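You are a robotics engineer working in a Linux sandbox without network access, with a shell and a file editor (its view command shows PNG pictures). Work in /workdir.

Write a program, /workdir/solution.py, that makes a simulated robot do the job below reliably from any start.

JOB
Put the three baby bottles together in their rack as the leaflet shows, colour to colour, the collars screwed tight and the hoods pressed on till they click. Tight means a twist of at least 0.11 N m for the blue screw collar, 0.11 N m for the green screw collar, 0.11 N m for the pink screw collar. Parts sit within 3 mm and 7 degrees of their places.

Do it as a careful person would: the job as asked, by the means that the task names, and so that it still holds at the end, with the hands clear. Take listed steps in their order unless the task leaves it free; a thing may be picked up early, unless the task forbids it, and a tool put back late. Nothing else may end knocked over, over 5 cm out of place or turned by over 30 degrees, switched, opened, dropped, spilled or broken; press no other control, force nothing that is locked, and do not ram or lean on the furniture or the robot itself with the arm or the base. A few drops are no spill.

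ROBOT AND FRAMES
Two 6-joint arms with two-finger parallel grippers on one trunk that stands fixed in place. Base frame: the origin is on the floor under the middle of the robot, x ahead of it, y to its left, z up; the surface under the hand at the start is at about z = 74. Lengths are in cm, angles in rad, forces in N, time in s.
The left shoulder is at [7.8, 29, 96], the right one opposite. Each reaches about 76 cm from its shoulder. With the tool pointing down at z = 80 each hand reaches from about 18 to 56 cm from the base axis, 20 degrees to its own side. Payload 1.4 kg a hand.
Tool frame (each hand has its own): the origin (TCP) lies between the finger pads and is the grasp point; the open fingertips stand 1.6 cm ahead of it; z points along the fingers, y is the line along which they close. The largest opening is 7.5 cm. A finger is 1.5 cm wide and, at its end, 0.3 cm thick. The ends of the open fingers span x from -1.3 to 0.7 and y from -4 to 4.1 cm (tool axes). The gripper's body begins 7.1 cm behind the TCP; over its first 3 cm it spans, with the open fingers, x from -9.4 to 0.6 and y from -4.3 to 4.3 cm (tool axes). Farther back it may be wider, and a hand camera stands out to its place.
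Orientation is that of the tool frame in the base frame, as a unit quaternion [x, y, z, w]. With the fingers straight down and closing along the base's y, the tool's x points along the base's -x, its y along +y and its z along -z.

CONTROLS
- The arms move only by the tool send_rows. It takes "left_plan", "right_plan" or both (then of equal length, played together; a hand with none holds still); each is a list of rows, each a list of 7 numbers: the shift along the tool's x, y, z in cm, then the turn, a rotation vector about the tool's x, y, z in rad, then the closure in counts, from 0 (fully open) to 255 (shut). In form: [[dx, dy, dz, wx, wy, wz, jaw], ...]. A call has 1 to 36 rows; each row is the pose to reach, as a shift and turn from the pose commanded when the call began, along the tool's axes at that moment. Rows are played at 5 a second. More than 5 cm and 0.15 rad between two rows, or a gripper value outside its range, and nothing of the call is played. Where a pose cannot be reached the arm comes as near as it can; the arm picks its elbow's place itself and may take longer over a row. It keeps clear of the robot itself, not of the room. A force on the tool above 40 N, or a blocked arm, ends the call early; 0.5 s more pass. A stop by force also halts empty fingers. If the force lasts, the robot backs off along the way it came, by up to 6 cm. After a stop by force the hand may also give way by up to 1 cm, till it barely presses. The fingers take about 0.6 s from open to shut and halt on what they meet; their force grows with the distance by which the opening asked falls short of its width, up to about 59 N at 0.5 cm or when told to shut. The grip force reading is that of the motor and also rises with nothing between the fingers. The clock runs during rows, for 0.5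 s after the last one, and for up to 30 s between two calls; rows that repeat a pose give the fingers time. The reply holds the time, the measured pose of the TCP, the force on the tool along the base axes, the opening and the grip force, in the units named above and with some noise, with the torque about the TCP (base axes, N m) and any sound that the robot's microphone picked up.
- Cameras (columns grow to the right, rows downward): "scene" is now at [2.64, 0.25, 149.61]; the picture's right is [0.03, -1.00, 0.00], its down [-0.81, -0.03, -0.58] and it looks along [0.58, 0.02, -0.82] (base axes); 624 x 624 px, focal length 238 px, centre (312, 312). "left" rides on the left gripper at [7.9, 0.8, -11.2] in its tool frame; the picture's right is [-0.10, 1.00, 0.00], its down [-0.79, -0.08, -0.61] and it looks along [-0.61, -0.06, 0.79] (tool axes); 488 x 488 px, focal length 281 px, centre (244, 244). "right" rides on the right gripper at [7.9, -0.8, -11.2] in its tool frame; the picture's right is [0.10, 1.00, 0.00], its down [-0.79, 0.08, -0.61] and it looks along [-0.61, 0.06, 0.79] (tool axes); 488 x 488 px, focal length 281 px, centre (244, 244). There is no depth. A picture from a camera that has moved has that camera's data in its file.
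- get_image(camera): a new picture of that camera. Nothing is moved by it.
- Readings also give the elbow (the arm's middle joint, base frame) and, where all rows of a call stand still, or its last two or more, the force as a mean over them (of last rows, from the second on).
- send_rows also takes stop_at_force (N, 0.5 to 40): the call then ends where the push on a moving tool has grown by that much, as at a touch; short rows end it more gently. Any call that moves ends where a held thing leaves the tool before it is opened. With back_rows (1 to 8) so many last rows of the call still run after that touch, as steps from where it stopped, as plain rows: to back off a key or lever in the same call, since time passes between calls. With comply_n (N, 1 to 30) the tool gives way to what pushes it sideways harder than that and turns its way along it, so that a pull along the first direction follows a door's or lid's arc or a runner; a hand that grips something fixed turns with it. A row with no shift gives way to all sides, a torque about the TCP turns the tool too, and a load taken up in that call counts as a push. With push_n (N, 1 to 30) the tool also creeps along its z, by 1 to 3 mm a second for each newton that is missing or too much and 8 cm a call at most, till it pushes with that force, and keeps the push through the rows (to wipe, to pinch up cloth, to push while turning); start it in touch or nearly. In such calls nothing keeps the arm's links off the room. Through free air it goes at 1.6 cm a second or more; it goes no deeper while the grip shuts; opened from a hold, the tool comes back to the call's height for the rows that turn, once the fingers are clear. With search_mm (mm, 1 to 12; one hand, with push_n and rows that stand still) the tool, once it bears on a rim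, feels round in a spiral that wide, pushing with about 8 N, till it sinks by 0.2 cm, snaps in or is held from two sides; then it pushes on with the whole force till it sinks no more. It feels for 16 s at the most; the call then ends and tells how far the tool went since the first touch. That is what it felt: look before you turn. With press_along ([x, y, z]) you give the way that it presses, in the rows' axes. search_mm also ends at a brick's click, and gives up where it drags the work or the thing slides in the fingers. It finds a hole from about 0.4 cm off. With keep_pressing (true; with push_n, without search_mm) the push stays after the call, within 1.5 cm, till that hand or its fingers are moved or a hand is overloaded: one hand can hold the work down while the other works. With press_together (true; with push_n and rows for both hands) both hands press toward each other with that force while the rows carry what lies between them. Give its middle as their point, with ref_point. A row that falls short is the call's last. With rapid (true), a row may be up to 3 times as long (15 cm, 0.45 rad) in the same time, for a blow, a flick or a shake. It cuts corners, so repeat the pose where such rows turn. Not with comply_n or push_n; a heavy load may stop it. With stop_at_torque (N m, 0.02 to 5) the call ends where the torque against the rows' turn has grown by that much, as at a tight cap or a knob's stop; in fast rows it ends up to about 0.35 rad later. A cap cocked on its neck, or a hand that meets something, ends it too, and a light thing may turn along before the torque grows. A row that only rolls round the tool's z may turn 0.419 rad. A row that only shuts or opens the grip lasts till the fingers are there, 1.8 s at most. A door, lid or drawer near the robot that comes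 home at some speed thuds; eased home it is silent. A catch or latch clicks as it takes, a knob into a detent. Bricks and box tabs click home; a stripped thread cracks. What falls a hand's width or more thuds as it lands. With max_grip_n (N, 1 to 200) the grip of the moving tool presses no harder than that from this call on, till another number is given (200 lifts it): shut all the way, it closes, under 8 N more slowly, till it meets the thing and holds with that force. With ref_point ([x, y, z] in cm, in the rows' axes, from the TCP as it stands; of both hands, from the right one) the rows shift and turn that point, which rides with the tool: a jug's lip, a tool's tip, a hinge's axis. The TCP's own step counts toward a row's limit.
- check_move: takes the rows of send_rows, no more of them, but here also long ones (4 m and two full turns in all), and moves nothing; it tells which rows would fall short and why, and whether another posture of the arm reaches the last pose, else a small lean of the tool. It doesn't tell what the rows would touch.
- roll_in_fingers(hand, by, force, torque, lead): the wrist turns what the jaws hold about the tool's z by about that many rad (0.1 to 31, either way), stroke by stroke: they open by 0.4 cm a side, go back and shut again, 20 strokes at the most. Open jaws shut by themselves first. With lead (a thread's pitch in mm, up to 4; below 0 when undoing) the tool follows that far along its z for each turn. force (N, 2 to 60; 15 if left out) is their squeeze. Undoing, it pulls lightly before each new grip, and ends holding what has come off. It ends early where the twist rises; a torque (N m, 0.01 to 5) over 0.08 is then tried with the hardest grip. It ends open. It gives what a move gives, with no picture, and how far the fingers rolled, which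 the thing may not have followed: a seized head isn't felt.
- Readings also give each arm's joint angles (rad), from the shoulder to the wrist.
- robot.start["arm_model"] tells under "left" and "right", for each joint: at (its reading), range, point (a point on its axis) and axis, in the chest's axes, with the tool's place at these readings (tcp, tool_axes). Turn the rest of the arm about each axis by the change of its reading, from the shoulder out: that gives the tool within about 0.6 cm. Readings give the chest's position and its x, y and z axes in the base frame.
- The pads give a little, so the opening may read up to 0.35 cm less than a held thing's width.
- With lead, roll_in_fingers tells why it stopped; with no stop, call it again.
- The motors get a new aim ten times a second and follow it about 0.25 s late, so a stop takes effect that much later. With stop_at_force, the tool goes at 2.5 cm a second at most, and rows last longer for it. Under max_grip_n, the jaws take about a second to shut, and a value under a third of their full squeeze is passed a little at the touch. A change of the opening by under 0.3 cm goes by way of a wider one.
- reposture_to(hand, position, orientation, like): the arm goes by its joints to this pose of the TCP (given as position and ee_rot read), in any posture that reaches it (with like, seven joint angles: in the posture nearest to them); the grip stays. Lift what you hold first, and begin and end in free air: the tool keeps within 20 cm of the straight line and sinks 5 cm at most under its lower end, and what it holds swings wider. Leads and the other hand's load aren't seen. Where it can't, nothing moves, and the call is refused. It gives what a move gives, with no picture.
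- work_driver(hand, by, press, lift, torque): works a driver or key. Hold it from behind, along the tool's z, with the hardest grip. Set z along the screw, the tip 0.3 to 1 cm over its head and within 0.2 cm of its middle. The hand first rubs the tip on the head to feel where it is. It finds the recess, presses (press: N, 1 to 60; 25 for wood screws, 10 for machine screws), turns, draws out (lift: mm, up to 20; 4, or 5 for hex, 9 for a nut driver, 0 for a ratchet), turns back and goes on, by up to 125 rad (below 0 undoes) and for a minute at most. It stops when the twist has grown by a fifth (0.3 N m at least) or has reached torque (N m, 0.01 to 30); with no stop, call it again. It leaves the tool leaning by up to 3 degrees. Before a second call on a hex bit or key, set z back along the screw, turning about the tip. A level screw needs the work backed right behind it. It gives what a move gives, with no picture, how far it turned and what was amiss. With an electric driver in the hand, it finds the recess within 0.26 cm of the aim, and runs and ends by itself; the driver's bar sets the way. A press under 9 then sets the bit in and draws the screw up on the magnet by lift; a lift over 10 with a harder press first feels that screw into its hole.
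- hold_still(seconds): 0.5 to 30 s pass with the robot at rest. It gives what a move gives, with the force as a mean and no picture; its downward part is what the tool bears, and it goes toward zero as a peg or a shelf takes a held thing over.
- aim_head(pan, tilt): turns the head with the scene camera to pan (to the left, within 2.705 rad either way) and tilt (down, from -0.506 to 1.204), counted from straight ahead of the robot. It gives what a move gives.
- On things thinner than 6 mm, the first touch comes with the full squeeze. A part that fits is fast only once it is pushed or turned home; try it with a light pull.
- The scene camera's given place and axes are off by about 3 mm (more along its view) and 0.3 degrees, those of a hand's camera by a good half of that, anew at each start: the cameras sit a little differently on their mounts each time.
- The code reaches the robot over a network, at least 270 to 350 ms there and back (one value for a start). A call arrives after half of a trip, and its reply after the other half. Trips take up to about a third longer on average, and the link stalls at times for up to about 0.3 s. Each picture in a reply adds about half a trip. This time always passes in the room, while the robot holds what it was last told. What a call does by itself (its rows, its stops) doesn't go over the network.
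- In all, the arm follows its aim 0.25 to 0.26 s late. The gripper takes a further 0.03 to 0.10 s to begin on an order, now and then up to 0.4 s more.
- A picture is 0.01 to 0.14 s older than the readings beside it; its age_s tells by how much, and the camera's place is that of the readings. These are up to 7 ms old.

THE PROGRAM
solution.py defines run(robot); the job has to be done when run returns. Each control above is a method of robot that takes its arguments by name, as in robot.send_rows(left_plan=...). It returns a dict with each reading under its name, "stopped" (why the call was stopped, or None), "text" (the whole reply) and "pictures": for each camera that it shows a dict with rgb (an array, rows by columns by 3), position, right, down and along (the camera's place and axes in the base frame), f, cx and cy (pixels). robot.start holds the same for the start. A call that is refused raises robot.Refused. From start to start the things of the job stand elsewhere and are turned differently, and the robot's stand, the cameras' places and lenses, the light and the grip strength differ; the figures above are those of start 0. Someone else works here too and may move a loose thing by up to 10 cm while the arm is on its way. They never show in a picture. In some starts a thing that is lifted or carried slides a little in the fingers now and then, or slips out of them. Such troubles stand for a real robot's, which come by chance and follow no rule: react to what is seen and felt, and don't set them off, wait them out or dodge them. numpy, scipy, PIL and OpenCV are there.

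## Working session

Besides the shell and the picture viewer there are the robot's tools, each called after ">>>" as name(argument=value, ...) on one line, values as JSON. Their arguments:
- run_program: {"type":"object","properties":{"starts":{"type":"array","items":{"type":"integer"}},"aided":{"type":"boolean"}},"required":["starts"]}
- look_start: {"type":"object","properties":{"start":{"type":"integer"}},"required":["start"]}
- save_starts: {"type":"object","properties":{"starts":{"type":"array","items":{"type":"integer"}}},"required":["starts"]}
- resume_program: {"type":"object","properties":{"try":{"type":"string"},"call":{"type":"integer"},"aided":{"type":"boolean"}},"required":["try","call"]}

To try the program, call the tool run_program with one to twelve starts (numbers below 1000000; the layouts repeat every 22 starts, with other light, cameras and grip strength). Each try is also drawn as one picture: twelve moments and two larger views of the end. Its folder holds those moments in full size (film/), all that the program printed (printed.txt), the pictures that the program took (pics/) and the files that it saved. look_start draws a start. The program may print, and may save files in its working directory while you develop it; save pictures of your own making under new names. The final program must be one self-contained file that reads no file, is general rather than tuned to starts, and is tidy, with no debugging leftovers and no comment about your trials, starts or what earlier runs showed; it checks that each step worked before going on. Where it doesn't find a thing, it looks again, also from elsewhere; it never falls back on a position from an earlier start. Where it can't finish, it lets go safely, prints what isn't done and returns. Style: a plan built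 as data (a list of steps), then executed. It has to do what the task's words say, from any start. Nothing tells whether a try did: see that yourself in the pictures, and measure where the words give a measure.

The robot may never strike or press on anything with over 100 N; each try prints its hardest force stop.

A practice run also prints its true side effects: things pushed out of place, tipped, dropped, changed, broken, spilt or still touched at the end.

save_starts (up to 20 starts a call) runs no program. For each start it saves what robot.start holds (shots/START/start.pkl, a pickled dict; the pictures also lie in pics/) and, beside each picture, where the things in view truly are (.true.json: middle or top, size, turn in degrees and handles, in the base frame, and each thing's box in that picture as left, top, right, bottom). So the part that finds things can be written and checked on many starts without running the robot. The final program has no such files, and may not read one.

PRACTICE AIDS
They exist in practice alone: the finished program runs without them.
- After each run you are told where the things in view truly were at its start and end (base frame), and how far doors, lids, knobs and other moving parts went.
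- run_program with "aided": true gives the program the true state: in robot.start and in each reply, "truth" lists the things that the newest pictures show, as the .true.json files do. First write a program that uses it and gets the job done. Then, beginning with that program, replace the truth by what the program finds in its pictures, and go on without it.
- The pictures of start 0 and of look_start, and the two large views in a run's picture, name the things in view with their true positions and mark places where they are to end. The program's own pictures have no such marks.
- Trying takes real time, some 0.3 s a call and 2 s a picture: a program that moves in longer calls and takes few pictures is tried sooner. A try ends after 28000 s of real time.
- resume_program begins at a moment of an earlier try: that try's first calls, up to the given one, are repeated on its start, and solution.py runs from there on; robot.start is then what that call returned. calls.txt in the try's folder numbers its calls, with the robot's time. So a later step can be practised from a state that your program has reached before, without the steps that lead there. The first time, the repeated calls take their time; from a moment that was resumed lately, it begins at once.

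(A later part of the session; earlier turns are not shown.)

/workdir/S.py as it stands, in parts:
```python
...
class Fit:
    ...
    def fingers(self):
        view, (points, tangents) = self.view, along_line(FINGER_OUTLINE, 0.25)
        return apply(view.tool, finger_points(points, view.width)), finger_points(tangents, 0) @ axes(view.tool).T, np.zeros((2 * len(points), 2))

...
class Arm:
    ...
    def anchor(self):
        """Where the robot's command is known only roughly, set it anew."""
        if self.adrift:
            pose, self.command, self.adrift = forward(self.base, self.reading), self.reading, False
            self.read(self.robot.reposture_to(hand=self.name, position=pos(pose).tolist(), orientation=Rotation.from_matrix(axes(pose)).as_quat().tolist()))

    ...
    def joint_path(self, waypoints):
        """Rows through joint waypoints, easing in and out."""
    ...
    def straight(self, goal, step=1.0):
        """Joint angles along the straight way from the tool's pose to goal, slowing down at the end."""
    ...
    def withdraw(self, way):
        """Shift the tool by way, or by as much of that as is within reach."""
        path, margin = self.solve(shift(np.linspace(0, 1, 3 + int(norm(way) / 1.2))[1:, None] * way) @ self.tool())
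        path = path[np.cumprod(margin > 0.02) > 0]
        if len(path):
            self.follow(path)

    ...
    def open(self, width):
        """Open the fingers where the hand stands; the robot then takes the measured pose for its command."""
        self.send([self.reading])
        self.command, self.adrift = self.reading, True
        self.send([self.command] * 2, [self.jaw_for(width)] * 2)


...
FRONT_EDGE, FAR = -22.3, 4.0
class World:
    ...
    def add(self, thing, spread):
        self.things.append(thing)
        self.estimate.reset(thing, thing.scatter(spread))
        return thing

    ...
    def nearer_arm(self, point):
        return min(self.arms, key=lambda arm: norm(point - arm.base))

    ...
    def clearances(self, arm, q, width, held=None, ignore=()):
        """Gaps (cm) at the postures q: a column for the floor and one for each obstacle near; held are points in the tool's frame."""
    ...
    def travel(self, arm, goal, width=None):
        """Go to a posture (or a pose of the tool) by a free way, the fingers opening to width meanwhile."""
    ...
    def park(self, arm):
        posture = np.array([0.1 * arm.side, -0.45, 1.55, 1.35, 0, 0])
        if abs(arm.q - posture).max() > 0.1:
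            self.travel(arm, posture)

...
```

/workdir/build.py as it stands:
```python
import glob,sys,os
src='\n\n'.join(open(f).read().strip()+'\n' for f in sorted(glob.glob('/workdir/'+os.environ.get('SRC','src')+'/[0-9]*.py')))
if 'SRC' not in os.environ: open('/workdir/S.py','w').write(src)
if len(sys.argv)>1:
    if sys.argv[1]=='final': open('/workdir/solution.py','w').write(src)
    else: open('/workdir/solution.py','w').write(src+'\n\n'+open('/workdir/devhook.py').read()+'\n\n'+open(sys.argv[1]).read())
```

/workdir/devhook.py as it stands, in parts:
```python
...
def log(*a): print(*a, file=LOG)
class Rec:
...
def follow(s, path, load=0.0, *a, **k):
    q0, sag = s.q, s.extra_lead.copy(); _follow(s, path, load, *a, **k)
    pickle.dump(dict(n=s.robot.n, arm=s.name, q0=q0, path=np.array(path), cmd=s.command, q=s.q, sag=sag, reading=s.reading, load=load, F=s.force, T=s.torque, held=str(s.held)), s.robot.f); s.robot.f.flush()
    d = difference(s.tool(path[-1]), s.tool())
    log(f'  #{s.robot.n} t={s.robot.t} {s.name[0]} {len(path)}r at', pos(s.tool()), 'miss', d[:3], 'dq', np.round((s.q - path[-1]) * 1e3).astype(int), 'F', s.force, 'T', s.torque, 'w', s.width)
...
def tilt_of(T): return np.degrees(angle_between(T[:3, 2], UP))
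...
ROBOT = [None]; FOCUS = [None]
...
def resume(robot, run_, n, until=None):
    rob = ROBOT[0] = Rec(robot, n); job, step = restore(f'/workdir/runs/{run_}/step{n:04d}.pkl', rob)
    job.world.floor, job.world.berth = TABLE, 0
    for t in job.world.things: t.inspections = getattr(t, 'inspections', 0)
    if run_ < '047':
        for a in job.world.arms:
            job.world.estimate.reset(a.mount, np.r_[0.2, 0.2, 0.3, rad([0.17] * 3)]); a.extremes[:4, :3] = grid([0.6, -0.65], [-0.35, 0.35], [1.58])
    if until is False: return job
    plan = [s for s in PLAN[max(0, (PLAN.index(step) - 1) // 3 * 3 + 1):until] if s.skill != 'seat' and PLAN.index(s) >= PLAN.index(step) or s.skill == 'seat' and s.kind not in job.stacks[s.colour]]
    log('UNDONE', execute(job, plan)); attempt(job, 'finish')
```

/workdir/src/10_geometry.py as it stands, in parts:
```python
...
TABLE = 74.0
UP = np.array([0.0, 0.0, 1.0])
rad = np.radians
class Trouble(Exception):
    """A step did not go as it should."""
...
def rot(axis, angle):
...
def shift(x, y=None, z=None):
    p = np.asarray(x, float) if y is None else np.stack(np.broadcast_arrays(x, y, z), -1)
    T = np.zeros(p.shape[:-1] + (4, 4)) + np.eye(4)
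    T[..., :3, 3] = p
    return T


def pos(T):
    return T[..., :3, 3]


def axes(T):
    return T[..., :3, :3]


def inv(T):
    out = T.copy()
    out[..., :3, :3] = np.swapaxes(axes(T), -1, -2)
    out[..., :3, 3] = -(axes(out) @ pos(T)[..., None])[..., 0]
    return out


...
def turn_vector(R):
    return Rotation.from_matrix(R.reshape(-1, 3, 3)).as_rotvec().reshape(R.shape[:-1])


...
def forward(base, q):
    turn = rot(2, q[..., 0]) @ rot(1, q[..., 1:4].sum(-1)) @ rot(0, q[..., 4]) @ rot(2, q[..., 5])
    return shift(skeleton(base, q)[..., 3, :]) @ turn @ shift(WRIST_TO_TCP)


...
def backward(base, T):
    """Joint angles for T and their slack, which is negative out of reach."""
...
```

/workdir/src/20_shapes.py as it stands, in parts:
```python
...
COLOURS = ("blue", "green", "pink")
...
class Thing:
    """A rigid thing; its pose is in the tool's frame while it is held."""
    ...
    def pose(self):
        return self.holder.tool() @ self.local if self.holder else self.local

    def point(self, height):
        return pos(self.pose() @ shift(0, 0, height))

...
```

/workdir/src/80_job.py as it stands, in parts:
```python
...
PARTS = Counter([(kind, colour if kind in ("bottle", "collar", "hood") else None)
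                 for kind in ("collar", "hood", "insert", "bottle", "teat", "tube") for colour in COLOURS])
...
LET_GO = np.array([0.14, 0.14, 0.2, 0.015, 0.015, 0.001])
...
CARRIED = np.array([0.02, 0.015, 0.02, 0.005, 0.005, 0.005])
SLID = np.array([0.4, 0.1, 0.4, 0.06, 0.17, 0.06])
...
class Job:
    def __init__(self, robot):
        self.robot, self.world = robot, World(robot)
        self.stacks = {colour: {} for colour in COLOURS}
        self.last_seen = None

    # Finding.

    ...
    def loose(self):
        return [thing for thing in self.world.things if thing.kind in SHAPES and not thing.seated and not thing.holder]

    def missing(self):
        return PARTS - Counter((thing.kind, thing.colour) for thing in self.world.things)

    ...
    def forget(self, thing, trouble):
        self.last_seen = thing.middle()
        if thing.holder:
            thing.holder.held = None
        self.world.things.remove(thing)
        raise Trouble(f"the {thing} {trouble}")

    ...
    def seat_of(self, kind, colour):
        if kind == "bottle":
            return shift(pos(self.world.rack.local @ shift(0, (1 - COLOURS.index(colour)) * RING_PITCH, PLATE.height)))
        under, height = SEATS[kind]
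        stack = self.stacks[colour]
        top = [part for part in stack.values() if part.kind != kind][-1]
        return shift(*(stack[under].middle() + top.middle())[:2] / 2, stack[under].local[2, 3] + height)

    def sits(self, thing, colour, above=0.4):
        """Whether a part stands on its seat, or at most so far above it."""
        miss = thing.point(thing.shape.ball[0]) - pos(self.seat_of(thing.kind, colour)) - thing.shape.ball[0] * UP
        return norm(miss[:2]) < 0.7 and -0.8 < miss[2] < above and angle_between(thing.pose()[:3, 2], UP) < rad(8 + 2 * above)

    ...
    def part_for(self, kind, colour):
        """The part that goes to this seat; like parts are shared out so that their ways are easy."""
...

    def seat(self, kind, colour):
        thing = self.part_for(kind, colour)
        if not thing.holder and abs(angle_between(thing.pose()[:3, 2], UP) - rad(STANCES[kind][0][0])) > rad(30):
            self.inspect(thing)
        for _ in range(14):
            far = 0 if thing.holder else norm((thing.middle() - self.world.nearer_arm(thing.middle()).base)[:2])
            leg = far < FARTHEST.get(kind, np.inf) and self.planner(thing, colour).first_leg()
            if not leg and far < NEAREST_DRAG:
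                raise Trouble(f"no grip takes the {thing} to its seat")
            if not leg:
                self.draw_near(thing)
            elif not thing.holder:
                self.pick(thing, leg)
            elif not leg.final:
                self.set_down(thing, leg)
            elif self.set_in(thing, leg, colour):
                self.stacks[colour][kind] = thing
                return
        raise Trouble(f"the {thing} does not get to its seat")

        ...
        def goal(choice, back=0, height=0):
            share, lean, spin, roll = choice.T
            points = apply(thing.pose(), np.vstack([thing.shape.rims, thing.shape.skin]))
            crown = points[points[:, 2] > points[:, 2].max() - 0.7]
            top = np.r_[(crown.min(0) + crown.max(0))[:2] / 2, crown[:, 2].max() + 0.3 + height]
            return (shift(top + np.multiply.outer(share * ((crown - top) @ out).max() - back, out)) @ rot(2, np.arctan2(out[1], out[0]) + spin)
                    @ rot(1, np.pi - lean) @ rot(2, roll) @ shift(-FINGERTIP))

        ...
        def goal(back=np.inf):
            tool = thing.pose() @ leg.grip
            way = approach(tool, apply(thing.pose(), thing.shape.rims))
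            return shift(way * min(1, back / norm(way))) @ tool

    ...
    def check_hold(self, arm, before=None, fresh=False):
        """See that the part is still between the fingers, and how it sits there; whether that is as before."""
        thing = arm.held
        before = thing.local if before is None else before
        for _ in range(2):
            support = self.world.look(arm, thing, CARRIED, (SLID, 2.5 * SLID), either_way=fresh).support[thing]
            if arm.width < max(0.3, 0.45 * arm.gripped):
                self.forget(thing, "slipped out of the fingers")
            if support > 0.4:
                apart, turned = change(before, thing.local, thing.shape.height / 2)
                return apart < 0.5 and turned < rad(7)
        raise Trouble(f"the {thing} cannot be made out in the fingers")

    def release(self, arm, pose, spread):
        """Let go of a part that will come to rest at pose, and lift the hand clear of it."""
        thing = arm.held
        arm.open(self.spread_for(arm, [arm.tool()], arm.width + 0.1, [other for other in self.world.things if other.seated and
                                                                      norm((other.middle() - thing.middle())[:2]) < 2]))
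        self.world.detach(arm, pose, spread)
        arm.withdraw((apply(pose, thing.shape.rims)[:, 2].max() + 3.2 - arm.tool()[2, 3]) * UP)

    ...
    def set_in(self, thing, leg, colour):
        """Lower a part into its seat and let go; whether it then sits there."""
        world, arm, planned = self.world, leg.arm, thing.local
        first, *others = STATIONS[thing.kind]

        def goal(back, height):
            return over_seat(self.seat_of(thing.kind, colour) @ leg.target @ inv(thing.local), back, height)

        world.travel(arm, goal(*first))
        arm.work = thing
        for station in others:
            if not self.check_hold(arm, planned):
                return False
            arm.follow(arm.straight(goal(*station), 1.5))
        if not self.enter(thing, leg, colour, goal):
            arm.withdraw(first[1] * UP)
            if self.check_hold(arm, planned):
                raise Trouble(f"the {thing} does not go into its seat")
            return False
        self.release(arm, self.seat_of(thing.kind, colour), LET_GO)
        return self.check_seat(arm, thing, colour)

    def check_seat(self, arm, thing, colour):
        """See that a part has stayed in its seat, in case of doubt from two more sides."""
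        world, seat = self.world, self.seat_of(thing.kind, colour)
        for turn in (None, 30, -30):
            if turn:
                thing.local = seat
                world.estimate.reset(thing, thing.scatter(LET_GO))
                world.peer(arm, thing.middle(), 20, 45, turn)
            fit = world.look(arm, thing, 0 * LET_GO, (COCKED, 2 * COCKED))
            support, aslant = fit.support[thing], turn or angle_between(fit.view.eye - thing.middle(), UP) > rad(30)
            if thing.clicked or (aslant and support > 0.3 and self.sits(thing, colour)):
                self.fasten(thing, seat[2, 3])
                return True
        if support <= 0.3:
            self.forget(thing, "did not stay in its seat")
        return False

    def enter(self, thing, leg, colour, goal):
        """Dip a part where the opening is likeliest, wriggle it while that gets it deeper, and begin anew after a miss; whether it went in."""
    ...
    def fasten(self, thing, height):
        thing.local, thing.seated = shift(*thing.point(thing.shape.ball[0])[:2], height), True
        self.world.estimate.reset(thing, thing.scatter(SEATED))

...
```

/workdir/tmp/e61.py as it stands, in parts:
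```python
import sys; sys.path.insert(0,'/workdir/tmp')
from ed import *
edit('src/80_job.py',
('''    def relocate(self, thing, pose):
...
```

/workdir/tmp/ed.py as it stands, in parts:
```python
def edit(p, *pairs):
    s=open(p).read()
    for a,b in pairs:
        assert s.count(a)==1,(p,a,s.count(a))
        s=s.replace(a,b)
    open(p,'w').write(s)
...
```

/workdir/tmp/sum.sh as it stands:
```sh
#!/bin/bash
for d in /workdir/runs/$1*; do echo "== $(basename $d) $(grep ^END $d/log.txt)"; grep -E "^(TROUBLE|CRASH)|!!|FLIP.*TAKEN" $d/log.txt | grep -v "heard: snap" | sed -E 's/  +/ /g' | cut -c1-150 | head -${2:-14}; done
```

```bash
cd /workdir && cat > tmp/e62.py <<'EOF'
import sys; sys.path.insert(0,'/workdir/tmp')
from ed import *
edit('src/80_job.py',
('''        self.last_seen = None

    # Finding.''','''        self.last_seen, self.approached = None, set()

    # Finding.'''),
('''    def seat(self, kind, colour):
        thing = self.part_for(kind, colour)
        if not thing.holder and abs(''','''    def fallen_in(self, kind, colour):
        """The part that was lost on its way into this seat, if it has dropped into it or lies cocked on it."""
        world, seat, own = self.world, self.seat_of(kind, colour), colour if (kind, colour) in PARTS else None
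        if (kind, colour) in self.approached and self.missing()[kind, own]:
            self.approached.remove((kind, colour))
            arm, last_seen, self.last_seen = world.nearer_arm(pos(seat)), self.last_seen, None
            world.park(arm.partner)
            thing = world.add(Thing(kind, seat, own), LET_GO)
            with suppress(Trouble):
                self.check_seat(arm, thing, colour, (30, -30), 0.5)
                return thing
            self.last_seen = last_seen

    def seat(self, kind, colour):
        thing = self.fallen_in(kind, colour) or self.part_for(kind, colour)
        if not thing.holder and abs('''),
('''        for _ in range(14):
            far =''','''        for _ in range(15):
            if thing.seated:
                self.stacks[colour][kind] = thing
                return
            far ='''),
('''            elif self.set_in(thing, leg, colour):
                self.stacks[colour][kind] = thing
                return
''','''            else:
                self.set_in(thing, leg, colour)
'''),
('''        """Lower a part into its seat and let go; whether it then sits there."""''','''        """Lower a part into its seat and let go; it stays held if it has slid in the fingers."""'''),
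('''        world.travel(arm, goal(*first))
        arm.work = thing
''','''        self.approached.add((thing.kind, colour))
        world.travel(arm, goal(*first))
        arm.work = thing
'''),
('''            if not self.check_hold(arm, planned):
                return False
            arm.follow(arm.straight(goal(*station), 1.5))
        if not self.enter(thing, leg, colour, goal):
            arm.withdraw(first[1] * UP)
            if self.check_hold(arm, planned):
                raise Trouble(f"the {thing} does not go into its seat")
            return False
        self.release(arm, self.seat_of(thing.kind, colour), LET_GO)
        return self.check_seat(arm, thing, colour)

    def check_seat(self, arm, thing, colour):
        """See that a part has stayed in its seat, in case of doubt from two more sides."""
        world, seat = self.world, self.seat_of(thing.kind, colour)
        for turn in (None, 30, -30):
''','''            if not self.check_hold(arm, planned):
                return
            arm.follow(arm.straight(goal(*station), 1.5))
        if self.enter(thing, leg, colour, goal):
            self.release(arm, self.seat_of(thing.kind, colour), LET_GO)
            return self.check_seat(arm, thing, colour)
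        arm.withdraw(first[1] * UP)
        if self.check_hold(arm, planned):
            raise Trouble(f"the {thing} does not go into its seat")

    def check_seat(self, arm, thing, colour, turns=(None, 30, -30), least=0.3):
        """See that a part is in its seat, in case of doubt from other sides; one that lies cocked there stays loose."""
        world, seat = self.world, self.seat_of(thing.kind, colour)
        for turn in turns:
'''),
('''            if thing.clicked or (aslant and support > 0.3 and self.sits(thing, colour)):
                self.fasten(thing, seat[2, 3])
                return True
        if support <= 0.3:
            self.forget(thing, "did not stay in its seat")
        return False
''','''            if thing.clicked or (aslant and support > least and self.sits(thing, colour)):
                return self.fasten(thing, seat[2, 3])
        if support <= least:
            self.forget(thing, "did not stay in its seat")
'''),
('''        for _ in range(2):
            support = self.world.look(arm, thing, CARRIED, (SLID, 2.5 * SLID), either_way=fresh).support[thing]
            if arm.width < max(0.3, 0.45 * arm.gripped):
                self.forget(thing, "slipped out of the fingers")
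            if support > 0.4:
''','''        if arm.width < max(0.3, 0.45 * arm.gripped):
            self.forget(thing, "slipped out of the fingers")
        for _ in range(2):
            if self.world.look(arm, thing, CARRIED, (SLID, 2.5 * SLID), either_way=fresh).support[thing] > 0.4:
'''))
edit('devhook.py',("    job.world.floor, job.world.berth = TABLE, 0\n","    job.world.floor, job.world.berth = TABLE, 0; job.approached = getattr(job, 'approached', set())\n"))
EOF
python3 tmp/e62.py && cat > tmp/x7.py <<'EOF'
import copy
_seat = Job.seat
_look = World.look
SUP = []
def look(w, arm, thing=None, *a, **k):
    f = _look(w, arm, thing, *a, **k)
    if thing: SUP.append((round(float(f.support[thing]), 2), int(f.count[thing])))
    return f
World.look = look
def seat(job, kind, colour):
    w = job.world; own = colour if (kind, colour) in PARTS else None
    if (kind, colour) not in job.approached and not any(a.held for a in w.arms) and COLOURS[ROBOT[0].n % 3] != colour:
        s = job.seat_of(kind, colour); arm = w.nearer_arm(pos(s)); w.park(arm.partner); last = job.last_seen
        t = FOCUS[0] = w.add(Thing(kind, s, own), LET_GO); SUP.clear()
        with suppress(Trouble): job.check_seat(arm, t, colour, (30, -30), 0.5)
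        log('PROBE', kind, colour, SUP, 'seated' if t.seated else 'loose' if t in w.things else 'empty', t.point(0) - pos(s), f't{tilt_of(t.pose()):.0f}')
        if t in w.things: w.things.remove(t)
        job.last_seen = last
    _seat(job, kind, colour)
Job.seat = seat
EOF
python3 build.py tmp/x7.py
```

```text
(no output)
```

>>> run_program(starts=[204,209,210,213,215,216])

```text
start 204: the program ran to its end; ended at 1211 s after 621 calls; force stops 0; side effects: none; picture: runs/056_start204/film.png
truly, at the start (base frame, cm): blue baby bottle middle [28.9, -0.3, 78.9], turned 140.0 degrees; vent tube middle [21.6, 25.0, 75.7], turned 132.0 degrees; vent insert middle [21.2, 35.5, 74.9], turned 146.0 degrees; bottle teat middle [42.8, -33.1, 77.1], turned 59.0 degrees; green baby bottle middle [49.8, 24.7, 79.7], turned 145.0 degrees; vent tube middle [26.1, 42.1, 75.7], turned -172.0 degrees; vent insert middle [34.8, 24.3, 75.7], turned -77.0 degrees; bottle teat middle [42.9, -40.6, 77.1], turned 152.0 degrees; pink baby bottle middle [32.1, 35.4, 79.7], turned 86.0 degrees; vent tube middle [35.4, 9.7, 75.3], turned -13.0 degrees; bottle teat middle [50.9, -8.1, 76.3], turned 89.0 degrees; blue screw collar middle [68.7, -42.3, 75.3], turned -5.0 degrees; blue teat hood middle [57.5, -32.4, 76.4], turned -46.0 degrees; green screw collar middle [30.9, -31.8, 76.1], turned 23.0 degrees; green teat hood middle [52.1, -48.0, 76.4], turned -87.0 degrees; pink screw collar middle [31.2, -10.5, 75.3], turned 105.0 degrees
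truly, at the end (base frame, cm): blue baby bottle middle [41.2, 7.0, 79.7], turned 158.0 degrees; vent tube middle [41.1, 7.0, 81.3], turned 138.0 degrees; vent insert middle [21.2, 35.5, 74.9], turned 146.0 degrees; green baby bottle middle [41.1, -2.2, 79.7], turned -109.0 degrees; vent tube middle [41.0, -2.2, 81.3], turned -156.0 degrees; vent insert middle [41.1, -11.6, 85.8], turned 9.0 degrees; pink baby bottle middle [41.1, -11.5, 79.7], turned 156.0 degrees; vent tube middle [41.1, -11.5, 81.3], turned -175.0 degrees; vent insert middle [41.0, -2.3, 85.8], turned -152.0 degrees; bottle teat middle [50.9, -8.1, 76.3], turned 89.0 degrees; blue screw collar middle [68.7, -42.3, 75.3], turned -5.0 degrees; blue teat hood middle [57.5, -32.4, 76.4], turned -46.0 degrees; green screw collar middle [41.1, -2.2, 84.8], turned -150.0 degrees; green teat hood middle [41.1, -2.2, 87.8], turned -21.0 degrees; pink screw collar middle [41.1, -11.5, 84.8], turned 174.0 degrees; pink teat hood middle [41.1, -11.5, 87.8], turned 22.0 degrees
seat insert (blue): the left arm was stopped: out of reach
seat insert (blue): the left arm was stopped: out of reach
seat insert (blue): the left arm was stopped: out of reach
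seat insert (blue): the left arm was stopped: out of reach
seat insert (blue): the left arm was stopped: out of reach
seat insert (blue): the left arm was stopped: out of reach
not done: seat insert (blue)
not done: seat teat (blue)
not done: seat collar (blue)
not done: screw collar (blue)
not done: seat hood (blue)
not done: press hood (blue)

start 209: the program ran to its end; ended at 1695 s after 953 calls; force stops 0; side effects: none; picture: runs/056_start209/film.png
truly, at the start (base frame, cm): blue baby bottle middle [67.0, 19.2, 76.5], turned -93.0 degrees; vent tube middle [58.9, 34.5, 75.3], turned -88.0 degrees; vent insert middle [50.6, 27.8, 75.7], turned 120.0 degrees; bottle teat middle [36.5, -44.1, 77.1], turned -137.0 degrees; green baby bottle middle [58.1, -3.4, 78.9], turned -114.0 degrees; vent tube middle [32.4, -11.1, 75.3], turned 105.0 degrees; vent insert middle [28.9, 35.1, 74.9], turned 169.0 degrees; bottle teat middle [45.8, -59.3, 76.3], turned -92.0 degrees; pink baby bottle middle [50.8, 10.5, 79.7], turned 100.0 degrees; vent tube middle [33.8, 22.2, 76.1], turned -126.0 degrees; vent insert middle [57.4, 13.1, 75.7], turned 118.0 degrees; bottle teat middle [45.6, -48.0, 77.1], turned 104.0 degrees; blue screw collar middle [35.9, -33.1, 76.1], turned -1.0 degrees; blue teat hood middle [34.7, -19.7, 76.4], turned -169.0 degrees; green screw collar middle [54.8, -63.5, 75.3], turned 33.0 degrees; green teat hood middle [37.2, -58.6, 76.4], turned 106.0 degrees
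truly, at the end (base frame, cm): blue baby bottle middle [46.4, -3.0, 79.7], turned 121.0 degrees; vent tube middle [46.4, -3.1, 81.3], turned 135.0 degrees; green baby bottle middle [46.2, -12.3, 79.7], turned 20.0 degrees; vent tube middle [46.0, -21.5, 81.3], turned -137.0 degrees; vent insert middle [46.0, -21.5, 85.8], turned 43.0 degrees; pink baby bottle middle [46.0, -21.5, 79.7], turned -157.0 degrees; vent tube middle [46.2, -12.3, 81.3], turned 157.0 degrees; vent insert middle [46.2, -12.3, 85.8], turned -134.0 degrees; blue screw collar middle [46.4, -3.0, 84.8], turned 169.0 degrees; blue teat hood middle [46.4, -3.0, 87.8], turned -144.0 degrees; green screw collar middle [46.2, -12.3, 84.8], turned -131.0 degrees; green teat hood middle [46.2, -12.3, 87.8], turned 175.0 degrees; pink screw collar middle [46.0, -21.5, 84.8], turned -155.0 degrees; pink teat hood middle [46.0, -21.5, 87.8], turned 127.0 degrees
seat insert (pink): the insert does not go into its seat

start 210: the program ran to its end; ended at 1465 s after 798 calls; force stops 0; side effects: none; picture: runs/056_start210/film.png
truly, at the start (base frame, cm): blue baby bottle middle [71.4, 20.9, 76.5], turned -92.0 degrees; vent tube middle [42.4, -8.1, 75.3], turned 176.0 degrees; vent insert middle [33.5, -2.1, 74.9], turned -10.0 degrees; green baby bottle middle [67.1, 34.9, 78.9], turned 76.0 degrees; vent tube middle [44.6, 7.9, 76.1], turned -48.0 degrees; vent insert middle [37.6, -9.8, 74.9], turned -7.0 degrees; bottle teat middle [34.9, -39.6, 77.1], turned 77.0 degrees; pink baby bottle middle [47.5, 39.7, 78.9], turned -179.0 degrees; vent tube middle [68.3, 9.7, 75.3], turned -172.0 degrees; vent insert middle [39.4, -26.6, 74.9], turned -99.0 degrees; blue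 screw collar middle [58.5, -42.9, 76.1], turned -85.0 degrees; green screw collar middle [40.9, -50.5, 76.1], turned -73.0 degrees; pink teat hood middle [32.8, -26.3, 76.4], turned 121.0 degrees; bottle board middle [48.4, 13.3, 76.4], turned -90.0 degrees; bottle rack middle [51.2, -17.2, 75.4], turned -90.0 degrees; teat board middle [49.4, -46.9, 74.4], turned -90.0 degrees
truly, at the end (base frame, cm): blue baby bottle middle [51.4, -7.8, 79.7], turned 115.0 degrees; vent tube middle [51.3, -17.1, 81.3], turned -126.0 degrees; bottle teat middle [51.1, -26.3, 87.1], turned 56.0 degrees; green baby bottle middle [51.3, -17.1, 79.7], turned -160.0 degrees; vent tube middle [51.4, -7.8, 81.3], turned -160.0 degrees; pink baby bottle middle [51.2, -26.3, 79.7], turned -108.0 degrees; vent tube middle [51.1, -26.3, 81.3], turned -141.0 degrees; blue screw collar middle [51.4, -7.8, 84.8], turned 103.0 degrees; blue teat hood middle [51.4, -7.8, 87.8], turned -138.0 degrees; green screw collar middle [51.3, -17.1, 84.8], turned 110.0 degrees; green teat hood middle [51.3, -17.1, 87.8], turned 92.0 degrees; pink screw collar middle [51.2, -26.3, 84.8], turned -7.0 degrees; pink teat hood middle [51.2, -26.3, 87.8], turned 124.0 degrees

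start 213: the program ran to its end; ended at 1578 s after 860 calls; force stops 0; side effects: none; picture: runs/056_start213/film.png
truly, at the start (base frame, cm): blue baby bottle middle [42.9, 41.3, 78.9], turned 114.0 degrees; vent tube middle [32.4, 24.9, 75.7], turned -22.0 degrees; vent insert middle [40.6, 26.2, 75.7], turned -88.0 degrees; bottle teat middle [40.5, -18.2, 76.3], turned -163.0 degrees; green baby bottle middle [71.7, 27.5, 76.5], turned -99.0 degrees; vent tube middle [34.2, -0.5, 75.3], turned 52.0 degrees; vent insert middle [44.1, 9.9, 74.9], turned -95.0 degrees; bottle teat middle [37.7, -8.4, 76.3], turned 178.0 degrees; vent tube middle [53.0, 23.9, 76.1], turned -5.0 degrees; vent insert middle [50.8, 17.1, 75.7], turned 176.0 degrees; bottle teat middle [67.0, -53.6, 76.3], turned 85.0 degrees; blue screw collar middle [60.9, -27.7, 76.1], turned -76.0 degrees; blue teat hood middle [50.0, -43.4, 77.2], turned -77.0 degrees; green screw collar middle [70.9, -36.3, 75.3], turned -14.0 degrees; green teat hood middle [38.7, -50.9, 77.0], turned 13.0 degrees; pink screw collar middle [50.2, -30.7, 76.1], turned -61.0 degrees
truly, at the end (base frame, cm): blue baby bottle middle [51.5, 2.1, 79.7], turned -119.0 degrees; vent tube middle [51.5, 2.2, 81.3], turned 136.0 degrees; green baby bottle middle [51.5, -7.1, 79.7], turned 18.0 degrees; vent tube middle [51.5, -7.0, 81.3], turned -77.0 degrees; pink baby bottle middle [51.4, -16.3, 79.7], turned 177.0 degrees; vent tube middle [51.5, -16.2, 81.3], turned -24.0 degrees; blue screw collar middle [51.5, 2.1, 84.8], turned 93.0 degrees; blue teat hood middle [51.5, 2.1, 87.8], turned -13.0 degrees; green screw collar middle [51.5, -7.1, 84.8], turned -169.0 degrees; green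 teat hood middle [51.5, -7.1, 87.8], turned 110.0 degrees; pink screw collar middle [51.4, -16.3, 84.8], turned 113.0 degrees; pink teat hood middle [51.4, -16.3, 87.8], turned -84.0 degrees

start 215: the program ran to its end; ended at 1511 s after 832 calls; force stops 0; side effects: none; picture: runs/056_start215/film.png
truly, at the start (base frame, cm): blue baby bottle middle [28.5, 26.9, 79.7], turned -75.0 degrees; vent tube middle [25.1, -3.6, 74.8], turned 112.0 degrees; vent insert middle [44.7, 16.1, 75.7], turned -168.0 degrees; bottle teat middle [29.3, -31.7, 77.1], turned 156.0 degrees; green baby bottle middle [69.5, 49.1, 78.9], turned -89.0 degrees; vent tube middle [33.3, 15.4, 76.1], turned -4.0 degrees; vent insert middle [38.5, 14.2, 75.7], turned -53.0 degrees; bottle teat middle [49.8, -43.0, 77.1], turned 78.0 degrees; pink baby bottle middle [33.2, 41.3, 76.5], turned 0.0 degrees; vent tube middle [47.4, 22.6, 76.1], turned 17.0 degrees; vent insert middle [54.8, 39.5, 74.9], turned -149.0 degrees; bottle teat middle [54.4, -58.2, 76.3], turned 141.0 degrees; blue screw collar middle [67.8, -49.5, 75.3], turned -22.0 degrees; blue teat hood middle [31.3, -55.0, 76.4], turned 149.0 degrees; green screw collar middle [33.8, -41.1, 76.1], turned 86.0 degrees; green teat hood middle [53.6, -31.9, 77.2], turned 152.0 degrees
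truly, at the end (base frame, cm): blue baby bottle middle [46.3, 2.1, 79.7], turned 55.0 degrees; vent tube middle [46.2, 2.1, 81.3], turned -95.0 degrees; green baby bottle middle [46.1, -7.1, 79.7], turned 8.0 degrees; vent tube middle [46.1, -7.1, 81.3], turned 98.0 degrees; pink baby bottle middle [46.0, -16.3, 79.7], turned 72.0 degrees; vent tube middle [46.0, -16.3, 81.3], turned 166.0 degrees; blue screw collar middle [46.3, 2.1, 84.8], turned 168.0 degrees; blue teat hood middle [46.3, 2.1, 87.8], turned -124.0 degrees; green screw collar middle [46.1, -7.1, 84.8], turned -79.0 degrees; green teat hood middle [46.1, -7.1, 87.8], turned -174.0 degrees; pink screw collar middle [46.0, -16.3, 84.8], turned -13.0 degrees; pink teat hood middle [46.0, -16.3, 87.8], turned -7.0 degrees; bottle board middle [42.0, 22.5, 76.4], turned -90.0 degrees; teat board middle [43.5, -36.7, 74.4], turned -94.0 degrees

start 216: the program ran to its end; ended at 1737 s after 969 calls; force stops 0; side effects: none; picture: runs/056_start216/film.png
truly, at the start (base frame, cm): blue baby bottle middle [46.1, 29.8, 79.7], turned -45.0 degrees; vent tube middle [35.2, 37.2, 76.1], turned 170.0 degrees; vent insert middle [37.9, -6.6, 74.9], turned -165.0 degrees; bottle teat middle [50.0, -50.1, 76.3], turned -82.0 degrees; green baby bottle middle [58.7, 28.8, 79.7], turned -1.0 degrees; vent tube middle [37.1, 21.5, 75.7], turned 20.0 degrees; vent insert middle [38.1, 3.0, 74.9], turned 180.0 degrees; bottle teat middle [55.8, -17.7, 77.1], turned -67.0 degrees; pink baby bottle middle [53.7, 57.4, 78.9], turned 4.0 degrees; vent tube middle [52.9, 20.2, 76.1], turned -173.0 degrees; vent insert middle [32.9, 5.1, 74.9], turned 16.0 degrees; bottle teat middle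 [35.5, -42.1, 76.7], turned -81.0 degrees; blue screw collar middle [48.4, -25.8, 76.1], turned 16.0 degrees; blue teat hood middle [50.2, -37.8, 77.2], turned -147.0 degrees; green screw collar middle [32.2, -27.7, 75.9], turned 156.0 degrees; green teat hood middle [80.7, -20.8, 76.4], turned 12.0 degrees
truly, at the end (base frame, cm): blue baby bottle middle [51.6, 12.1, 79.7], turned 74.0 degrees; green baby bottle middle [51.5, 2.9, 79.7], turned 171.0 degrees; vent tube middle [51.6, 2.9, 81.3], turned -104.0 degrees; pink baby bottle middle [51.4, -6.3, 79.7], turned -145.0 degrees; vent tube middle [51.4, -6.2, 81.3], turned -21.0 degrees; blue screw collar middle [51.6, 12.1, 84.8], turned 175.0 degrees; blue teat hood middle [51.6, 12.1, 87.8], turned -98.0 degrees; green screw collar middle [51.5, 2.9, 84.8], turned 56.0 degrees; green teat hood middle [51.5, 2.9, 87.8], turned 37.0 degrees; pink screw collar middle [51.4, -6.3, 84.8], turned 43.0 degrees; pink teat hood middle [51.4, -6.3, 87.8], turned 129.0 degrees
seat bottle (pink): the pink bottle is not where it was
seat bottle (pink): the pink bottle is not where it was
```

```bash
cd /workdir; bash tmp/sum.sh 056 8; for k in bottle tube insert teat collar hood; do echo "$k: $(grep -h "^PROBE $k" runs/056*/log.txt | sed -E 's/PROBE [a-z]+ [a-z]+ //; s/, [0-9]+\)//g; s/[(]//g; s/ empty.*//; s/ \[[^]]*\] t[0-9]+//' | tr '\n' ' ')"; done
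```

```text
== 056_start204 END t=1210.4 cpu=116 MB 272
 #241 t=474.1 !! left hand out of reach, approached as far as the arm can: row 14 (row 14: the arm would meet the robot's body; short by 1.0 cm and 0.
TROUBLE seat insert blue the left arm was stopped: out of reach
 #247 t=488.5 !! left hand out of reach, approached as far as the arm can: row 14 (row 14: the arm would meet the robot's body; short by 1.0 cm and 0.
TROUBLE seat insert blue the left arm was stopped: out of reach
 #316 t=611.3 !! left hand out of reach, approached as far as the arm can: row 2 (row 2: the arm would meet the robot's body; short by 0.7 cm and 0.01
TROUBLE seat insert blue the left arm was stopped: out of reach
 #322 t=624.2 !! left hand out of reach, approached as far as the arm can: row 13 (row 13: the arm would meet the robot's body; short by 0.7 cm and 0.
TROUBLE seat insert blue the left arm was stopped: out of reach
== 056_start209 END t=1694.6 cpu=132 MB 261
 second guess FLIP insert 0.58 -> 0.88 TAKEN
TROUBLE seat insert pink the insert does not go into its seat
 second guess FLIP insert 0.67 -> 0.92 TAKEN
== 056_start210 END t=1464.9 cpu=102 MB 268
== 056_start213 END t=1577.5 cpu=142 MB 273
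== 056_start215 END t=1511.0 cpu=134 MB 262
== 056_start216 END t=1737.2 cpu=165 MB 352
TROUBLE seat bottle pink the pink bottle is not where it was
TROUBLE seat bottle pink the pink bottle is not where it was
bottle: [0.33, 0.42] [0.29, 0.46] [0.32, 0.36] [0.39, 0.31] [0.28, 0.3] [0.36, 0.11] [0.36, 0.28] [0.34, 0.32] [0.33, 0.37] [0.32, 0.34] [0.29, 0.36] [0.14, 0.47] [0.46, 0.28] [0.42, 0.45] [0.24, 0.32] [0.25, 0.37] [0.35, 0.35] 
tube: [0.59] seated [0.82, 0.8] loose [0.58] seated [0.78] seated [0.75] seated [0.7, 0.46] [0.62, 0.55] loose [0.51] seated [0.56, 0.67] loose [0.62, 0.6] seated [0.78, 0.77] seated 
insert: [0.84] seated [0.88] seated [0.66] seated [0.71] seated [0.77] seated [0.69] seated [0.59] seated [0.8] seated [0.78, 0.88] seated [0.91] seated [0.69] seated [0.86, 0.5] [0.85] seated [0.62] seated [0.94, 0.81] seated 
teat: [0.39, 0.49] [0.52, 0.6] loose [0.54] seated [0.49, 0.7] loose [0.34, 0.49] [0.52] seated [0.6, 0.45] [0.32, 0.38] [0.36, 0.39] [0.62] seated [0.37, 0.35] [0.4, 0.39] [0.66] seated [0.2, 0.37] 
collar: [0.42, 0.54] loose [0.48, 0.37] [0.54, 0.29] [0.34, 0.41] [0.46, 0.46] [0.38, 0.36] [0.5, 0.35] [0.47, 0.32] [0.45, 0.37] [0.46, 0.48] [0.33, 0.54] loose [0.45, 0.36] 
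hood: [0.58, 0.54] loose [0.64, 0.47] [0.56, 0.64] loose [0.63, 0.63] loose [0.63, 0.49] [0.64, 0.62] loose [0.66, 0.57] loose [0.63, 0.6] loose [0.72, 0.63] loose 
```

```bash
cd /workdir && grep -E "^PICK insert|would meet" runs/056_start204/log.txt | cut -c1-260 | head -8; bash tmp/seg.sh 056_start204 238 243 150 | head -12; sed -n 113,168p src/10_geometry.py; sed -n 1,93p src/70_planner.py
```

```text
PICK insert [21.87 35.42 74.87] t0 left lean 6 w2.22 d0 final True fall 0.00 rest [41.76  6.68 84.85] t0
  #241 t=474.1 !!  left hand out of reach, approached as far as the arm can: row 14 (row 14: the arm would meet the robot's body; short by 1.0 cm and 0.052 rad)
PICK insert [21.87 35.42 74.87] t0 left lean 6 w2.22 d0 final True fall 0.00 rest [41.77  6.68 84.85] t0
  #247 t=488.5 !!  left hand out of reach, approached as far as the arm can: row 14 (row 14: the arm would meet the robot's body; short by 1.0 cm and 0.07 rad)
PICK insert [37.51 41.17 74.85] t0 left lean 18 w2.22 d0 final True fall 0.15 rest [41.91 -2.69 84.91] t0
PICK insert [35.49 24.12 75.67] t0 left lean 30 w2.22 d0 final True fall 0.15 rest [ 41.76 -11.87  84.85] t0
PICK insert [21.88 35.42 74.88] t0 left lean 6 w2.22 d0 final True fall 0.00 rest [41.78  6.67 84.85] t0
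  #316 t=611.3 !!  left hand out of reach, approached as far as the arm can: row 2 (row 2: the arm would meet the robot's body; short by 0.7 cm and 0.017 rad)
 #238 l 7r at [37.61 6.47 92.69] miss [0.09 -0.25 0.1] dq [-1 3 -6 -2 4 2] w 7.47
 #239 LOOK q=0.77 n=790 l dp [-0.12 -0.04 0.07] insert:[-0. 0.01 -0.03]/0d s0.54n41 
 second guess insert 0.54 -> 0.84 TAKEN
 #240 LOOK q=0.77 n=801 l dp [-0. 0.01 0.] insert:[-0.2 -0.08 -0.69]/5d s0.84n32 
 sits True insert [-0.15 -0.12 -0.73] t5.2
PROBE insert blue [(0.84, 32)] seated [-0.14 -0.13 0.] t0
PICK insert [21.87 35.42 74.87] t0 left lean 6 w2.22 d0 final True fall 0.00 rest [41.76 6.68 84.85] t0
 #241 !! left hand out of reach, approached as far as the arm can: row 14 (row 14: the arm would meet the robot's body; short by 1.0 cm and 0.052 rad)
TROUBLE seat insert blue the left arm was stopped: out of reach
attempt:2179 < seat:2361 < seat:1847 < pick:1926 < travel:1361 < follow:2258 < follow:1045 < send:1014
STEP free_hands #241 cpu=79
 #242 l 6r at [23.45 34.84 84.96] miss [-0.05 0.13 0.13] dq [9 -4 -3 8 0 -5] w 4.12
    return corners[run] + share[:, None] * runs[run], unit(runs)[run]


# ---------------------------------------------------------------------------
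# Kinematics of one arm: swivel, three pitch joints, wrist yaw and wrist roll.
# ---------------------------------------------------------------------------

UPPER_ARM, FOREARM, FOREARM_BEND, WRIST_LINK = 26.4, np.hypot(6, 24.5), np.arctan2(6, 24.5), 7.4
WRIST_TO_TCP = np.array([4.4, 0.0, 16.63])
JOINT_LOW = np.array([-2.5, -1.53, 0.035, -1.536, -1.536, -2.059])
JOINT_HIGH = np.array([2.5, 2.05, 3.05, 1.536, 1.536, 2.059])


def skeleton(base, q):
    """Shoulder, elbow, end of the forearm and wrist."""
    pitch = np.cumsum(q[..., 1:4], -1) - [0, FOREARM_BEND, 0]
    links = np.array([UPPER_ARM, FOREARM, WRIST_LINK])
    zero = np.zeros(pitch.shape[:-1] + (1,))
    r = 2 + np.concatenate([zero, np.cumsum(links * np.sin(pitch), -1)], -1)
    z = np.concatenate([zero, np.cumsum(links * np.cos(pitch), -1)], -1)
    return base + np.stack([r * np.cos(q[..., :1]), r * np.sin(q[..., :1]), z], -1)


def forward(base, q):
    turn = rot(2, q[..., 0]) @ rot(1, q[..., 1:4].sum(-1)) @ rot(0, q[..., 4]) @ rot(2, q[..., 5])
    return shift(skeleton(base, q)[..., 3, :]) @ turn @ shift(WRIST_TO_TCP)


def slack(q):
    """How far (rad) the joints stay from a limit or a straight elbow."""
    return np.minimum(np.minimum(q - JOINT_LOW, JOINT_HIGH - q).min(-1), 0.4 * (q[..., 2] - FOREARM_BEND))


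def backward(base, T):
    """Joint angles for T and their slack, which is negative out of reach."""
    wrist = pos(T) - axes(T) @ WRIST_TO_TCP - base
    swivel = np.arctan2(wrist[..., 1], wrist[..., 0])
    M = rot(2, -swivel) @ T
    pitch = np.arctan2(M[..., 0, 2], M[..., 2, 2]) % (2 * np.pi)
    r = norm(wrist[..., :2]) - 2 - WRIST_LINK * np.sin(pitch)
    z = wrist[..., 2] - WRIST_LINK * np.cos(pitch)
    c = (r * r + z * z - UPPER_ARM ** 2 - FOREARM ** 2) / (2 * UPPER_ARM * FOREARM)
    bend = np.arccos(np.clip(c, -1, 1))
    shoulder = np.arctan2(r, z) - np.arctan2(FOREARM * np.sin(bend), UPPER_ARM + FOREARM * np.cos(bend))
    elbow = bend + FOREARM_BEND
    q = np.stack([swivel, shoulder, elbow, pitch - shoulder - elbow,
                  -np.arcsin(np.clip(M[..., 1, 2], -1, 1)), np.arctan2(M[..., 1, 0], M[..., 1, 1])], -1)
    return q, np.where(c < 1, slack(q), 1 - c)


def jacobian(base, q):
    """How the tool shifts and turns with each joint."""
    T, swivel = forward(base, q), rot(2, q[..., 0])
    pitched = swivel @ rot(1, q[..., 1:4].sum(-1))
    spins = np.stack([swivel[..., :3, 2]] + [swivel[..., :3, 1]] * 3 + [pitched[..., :3, 0], T[..., :3, 2]], -2)
    points = skeleton(base, q)[..., [0, 0, 1, 2, 3, 3], :]
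# ---------------------------------------------------------------------------
# Choosing how to take a part to its seat: at once, or by way of free spots where it is gripped anew.
# ---------------------------------------------------------------------------

# Where a part may be pinched: a height on its axis, how far ahead of the TCP that point lies, the width there and a cost.
PINCHES = {
    "bottle": [(6.4, 0.3, 5.1, 0), (9.3, 0.7, 4.2, 0.6), (2.5, 0.3, 5.08, 1.5)],
    "tube": [(7.8, 0.5, 4.02, 0), (7.8, 1.0, 4.02, 0.6), (7.8, 1.3, 4.02, 2), (4.2, 0.7, 0.82, 1.4), (4.2, 0.95, 0.82, 2.2), (4.55, 1.1, 0.82, 2.8),
             (4.2, 1.3, 0.82, 5), (2.4, 1.05, 0.82, 4.5)],
    "insert": [(1.62, 1.05, 2.22, 0), (1.8, 1.2, 2.22, 2), (1.1, 1.05, 2.22, 0.3), (-0.05, 1.05, 1.8, 1.5)],
    "teat": [(1.7, 0.8, 3.14, 0), (2.2, 1.2, 3.14, 1.5), (4.1, 1.2, 1.15, 3)],
    "collar": [(1.45, 0.7, 5.06, 0), (0.8, 0.7, 5.06, 0.5), (2.0, 1.3, 5.06, 2), (2.6, 1.6, 4.28, 4)],
    "hood": [(2.4, 0.4, 4.93, 0), (3.3, 1.3, 4.85, 2), (3.3, 1.9, 4.8, 4)],
}
LEANS = rad(np.sort(np.r_[np.arange(-174, 181, 6), 57, 63]))
SPINS = rad(np.arange(0, 360, 7.5))
PAD = np.array([p for p in grid(np.linspace(-5.4, 0.6, 61), [0], np.linspace(-3.5, 1.6, 35)) if p[0] > 0.92 * p[2] - 2.08])

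# Where the hand halts and looks on the way to a seat (back from it, above it), and from how high a part may be let fall into it.
STATIONS = {
    "bottle": [(0, 5.0), (0, 2.9)],
    "tube": [(6, 10.5), (0, 9.6), (0, 3.6)],
    "insert": [(0, 3.6), (0, 1.7)],
    "teat": [(0, 4.4), (0, 2.5)],
    "collar": [(0, 7.5), (0, 2.5)],
    "hood": [(0, 6.4), (0, 1.6)],
}
FALLS = {"bottle": 0, "tube": 2.2, "insert": 0.3, "teat": 0.3, "collar": 0, "hood": 0}
RELAY_COST, TOUCHING, SPARE, LIFT = 3.0, 0.12, 1.2, 4.0

Leg = namedtuple("Leg", "arm grip width doubt target rest fall final")


def crowding(gaps):
    return np.where(gaps < TOUCHING, np.inf, 3 * np.maximum(1.2 - gaps, 0) ** 2)


def opening(width):
    return np.minimum(OPEN, width + SPARE)


def pinch_pose(height, ahead, lean):
    return shift(0, 0, height) @ rot(1, np.pi - lean) @ shift(0, 0, -ahead)


def approach(tools, points):
    """The shifts by which each tool pose is drawn back, between its own z and straight up, till it is clear of the points."""
    x, z = tools[..., :3, 0], tools[..., :3, 2]
    way = unit(x * x[..., 2:] + z * (z[..., 2:] - 1))
    return way * (3.5 + (way @ points.T).max(-1) - (way * pos(tools)).sum(-1))[..., None]


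def over_seat(tools, back, height):
    return shift(height * UP - back * unit(tools[..., :3, 2] * [1, 1, 0])) @ tools


def effort(arm, tools):
    """Postures for a stack of rows of tool poses, and what each column of them costs, obstacles aside."""
    q, margin = arm.solve(tools)
    margin, tilt = margin.min(0), np.arccos(-tools[0, :, 2, 2].clip(-1, 1))
    cost = 60 * np.maximum(0.25 - margin, 0) ** 2 + 0.5 * tilt ** 2 + 0.1 * (q[0, :, 4:] ** 2).sum(1) + 4 * tools[0, :, 2, 1] ** 2
    cost += 4 * np.maximum(1.1 - q[0, :, 2], 0) ** 2
    return q, np.where(margin > 0.04, cost, np.inf)


def hindrance(world, arm, q, width, ignore):
    """What the obstacles add to the cost of each column of postures."""
    gaps = world.clearances(arm, q.reshape(-1, 6), width, ignore=ignore).reshape(q.shape[:2] + (-1,)).min(0)
    return crowding(gaps[:, 1:]).sum(1) + np.where(gaps[:, 0] < TOUCHING, np.inf, 0)


class Holds:
    """The ways to pinch a part, each the tool's pose on it but for a spin about its axis; a held part's own comes last."""

    def __init__(self, thing, slapdash=False):
        shape, count = thing.shape, len(LEANS)
        height, ahead, self.widths, self.costs = np.repeat(PINCHES[thing.kind], count, 0).T
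        self.poses = pinch_pose(height, ahead, np.resize(LEANS, len(height)))
        misfit = abs(2 * shape.breadth(apply(self.poses, PAD)).max(1) - self.widths)
        body = (shape.distance(apply(self.poses, HAND_SPHERES[:, :3])) - HAND_SPHERES[:, 3]).min(1)
        self.costs = np.where((misfit < 0.16) & (body > 0.6), self.costs, np.inf)
        if thing.holder:
            thing.local = thing.local @ rot(2, -np.arctan2(thing.local[1, 0], thing.local[1, 1]))
            self.own = len(self.poses) + abs(LEANS).argmin()
            self.poses = np.vstack([self.poses, shift(shape.middle) @ rot(1, LEANS) @ shift(-shape.middle) @ inv(thing.local)])
            self.widths = np.r_[self.widths, np.full(count, thing.holder.width + 0.1)]
            self.costs = np.r_[self.costs, np.where(LEANS == 0, thing.holder.doubt, np.inf)]
        # A squat part may be set down somewhat tilted; the tool then stands as for a neighbouring lean.
        index = np.arange(len(self.poses))[:, None]
        most = 7 if slapdash else 3 if shape.height < 6 else 1
        steps = np.arange(-most, most + 1)
        self.tilted = index - index % count + (index + steps) % count
        self.tilt_costs = 0.2 * steps ** 2
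```

```bash
cd /workdir && grep -h "would meet" runs/*/log.txt | sed -E 's/.*\((row [0-9]+: )?//; s/short by.*//' | sort | uniq -c | head; grep -l "would meet" runs/*/log.txt | head -20
```

```text
     16 the arm would meet the robot's body; 
runs/011_start0/log.txt
runs/034_start22/log.txt
runs/043_start60/log.txt
runs/043_start65/log.txt
runs/046_start65/log.txt
runs/056_start204/log.txt
```

```bash
cd /workdir && cat > tmp/x8.py <<'EOF'
def run(robot):
    rob = ROBOT[0] = Rec(robot); w = World(rob); r = np.random.default_rng(int(abs(robot.start['left_position'][0]) * 1000))
    arm = w.arms[r.integers(2)]; out = []
    q0 = np.array([0.0, -0.1, 1.75, 1.3, 0, 0]); arm.anchor(); arm.follow(arm.joint_path([q0]))
    while len(out) < 900:
        p = np.array([r.uniform(17, 36), arm.side * r.uniform(-5, 58), r.uniform(75, 76 + 22 * r.random())])
        o = p - arm.base
        T = shift(p) @ rot(2, np.arctan2(o[1], o[0]) + r.normal() * 0.7) @ rot(1, np.pi - rad(r.uniform(-40, 90))) @ rot(2, r.normal() * 0.7)
        q, m = backward(arm.base, T)
        if m < 0.05: continue
        g = w.clearances(arm, q[None], 4.0)[0]
        gap = g[1:].min() if len(g) > 1 else FAR
        if g[0] < 0 or gap < -1.0 or (gap >= FAR and r.random() < 0.6): continue
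        st = inv(forward(arm.base, arm.command)) @ T
        try: t = robot.check_move(**{arm.name + '_plan': [np.r_[pos(st), turn_vector(axes(st)), 128].tolist()]})['text']
        except robot.Refused as e: t = 'REFUSED ' + str(e)
        out.append((arm.side, q, gap, t))
        if len(out) % 50 == 0: pickle.dump(out, open('body.pkl', 'wb'))
EOF
python3 build.py tmp/x8.py
```

```text
(no output)
```

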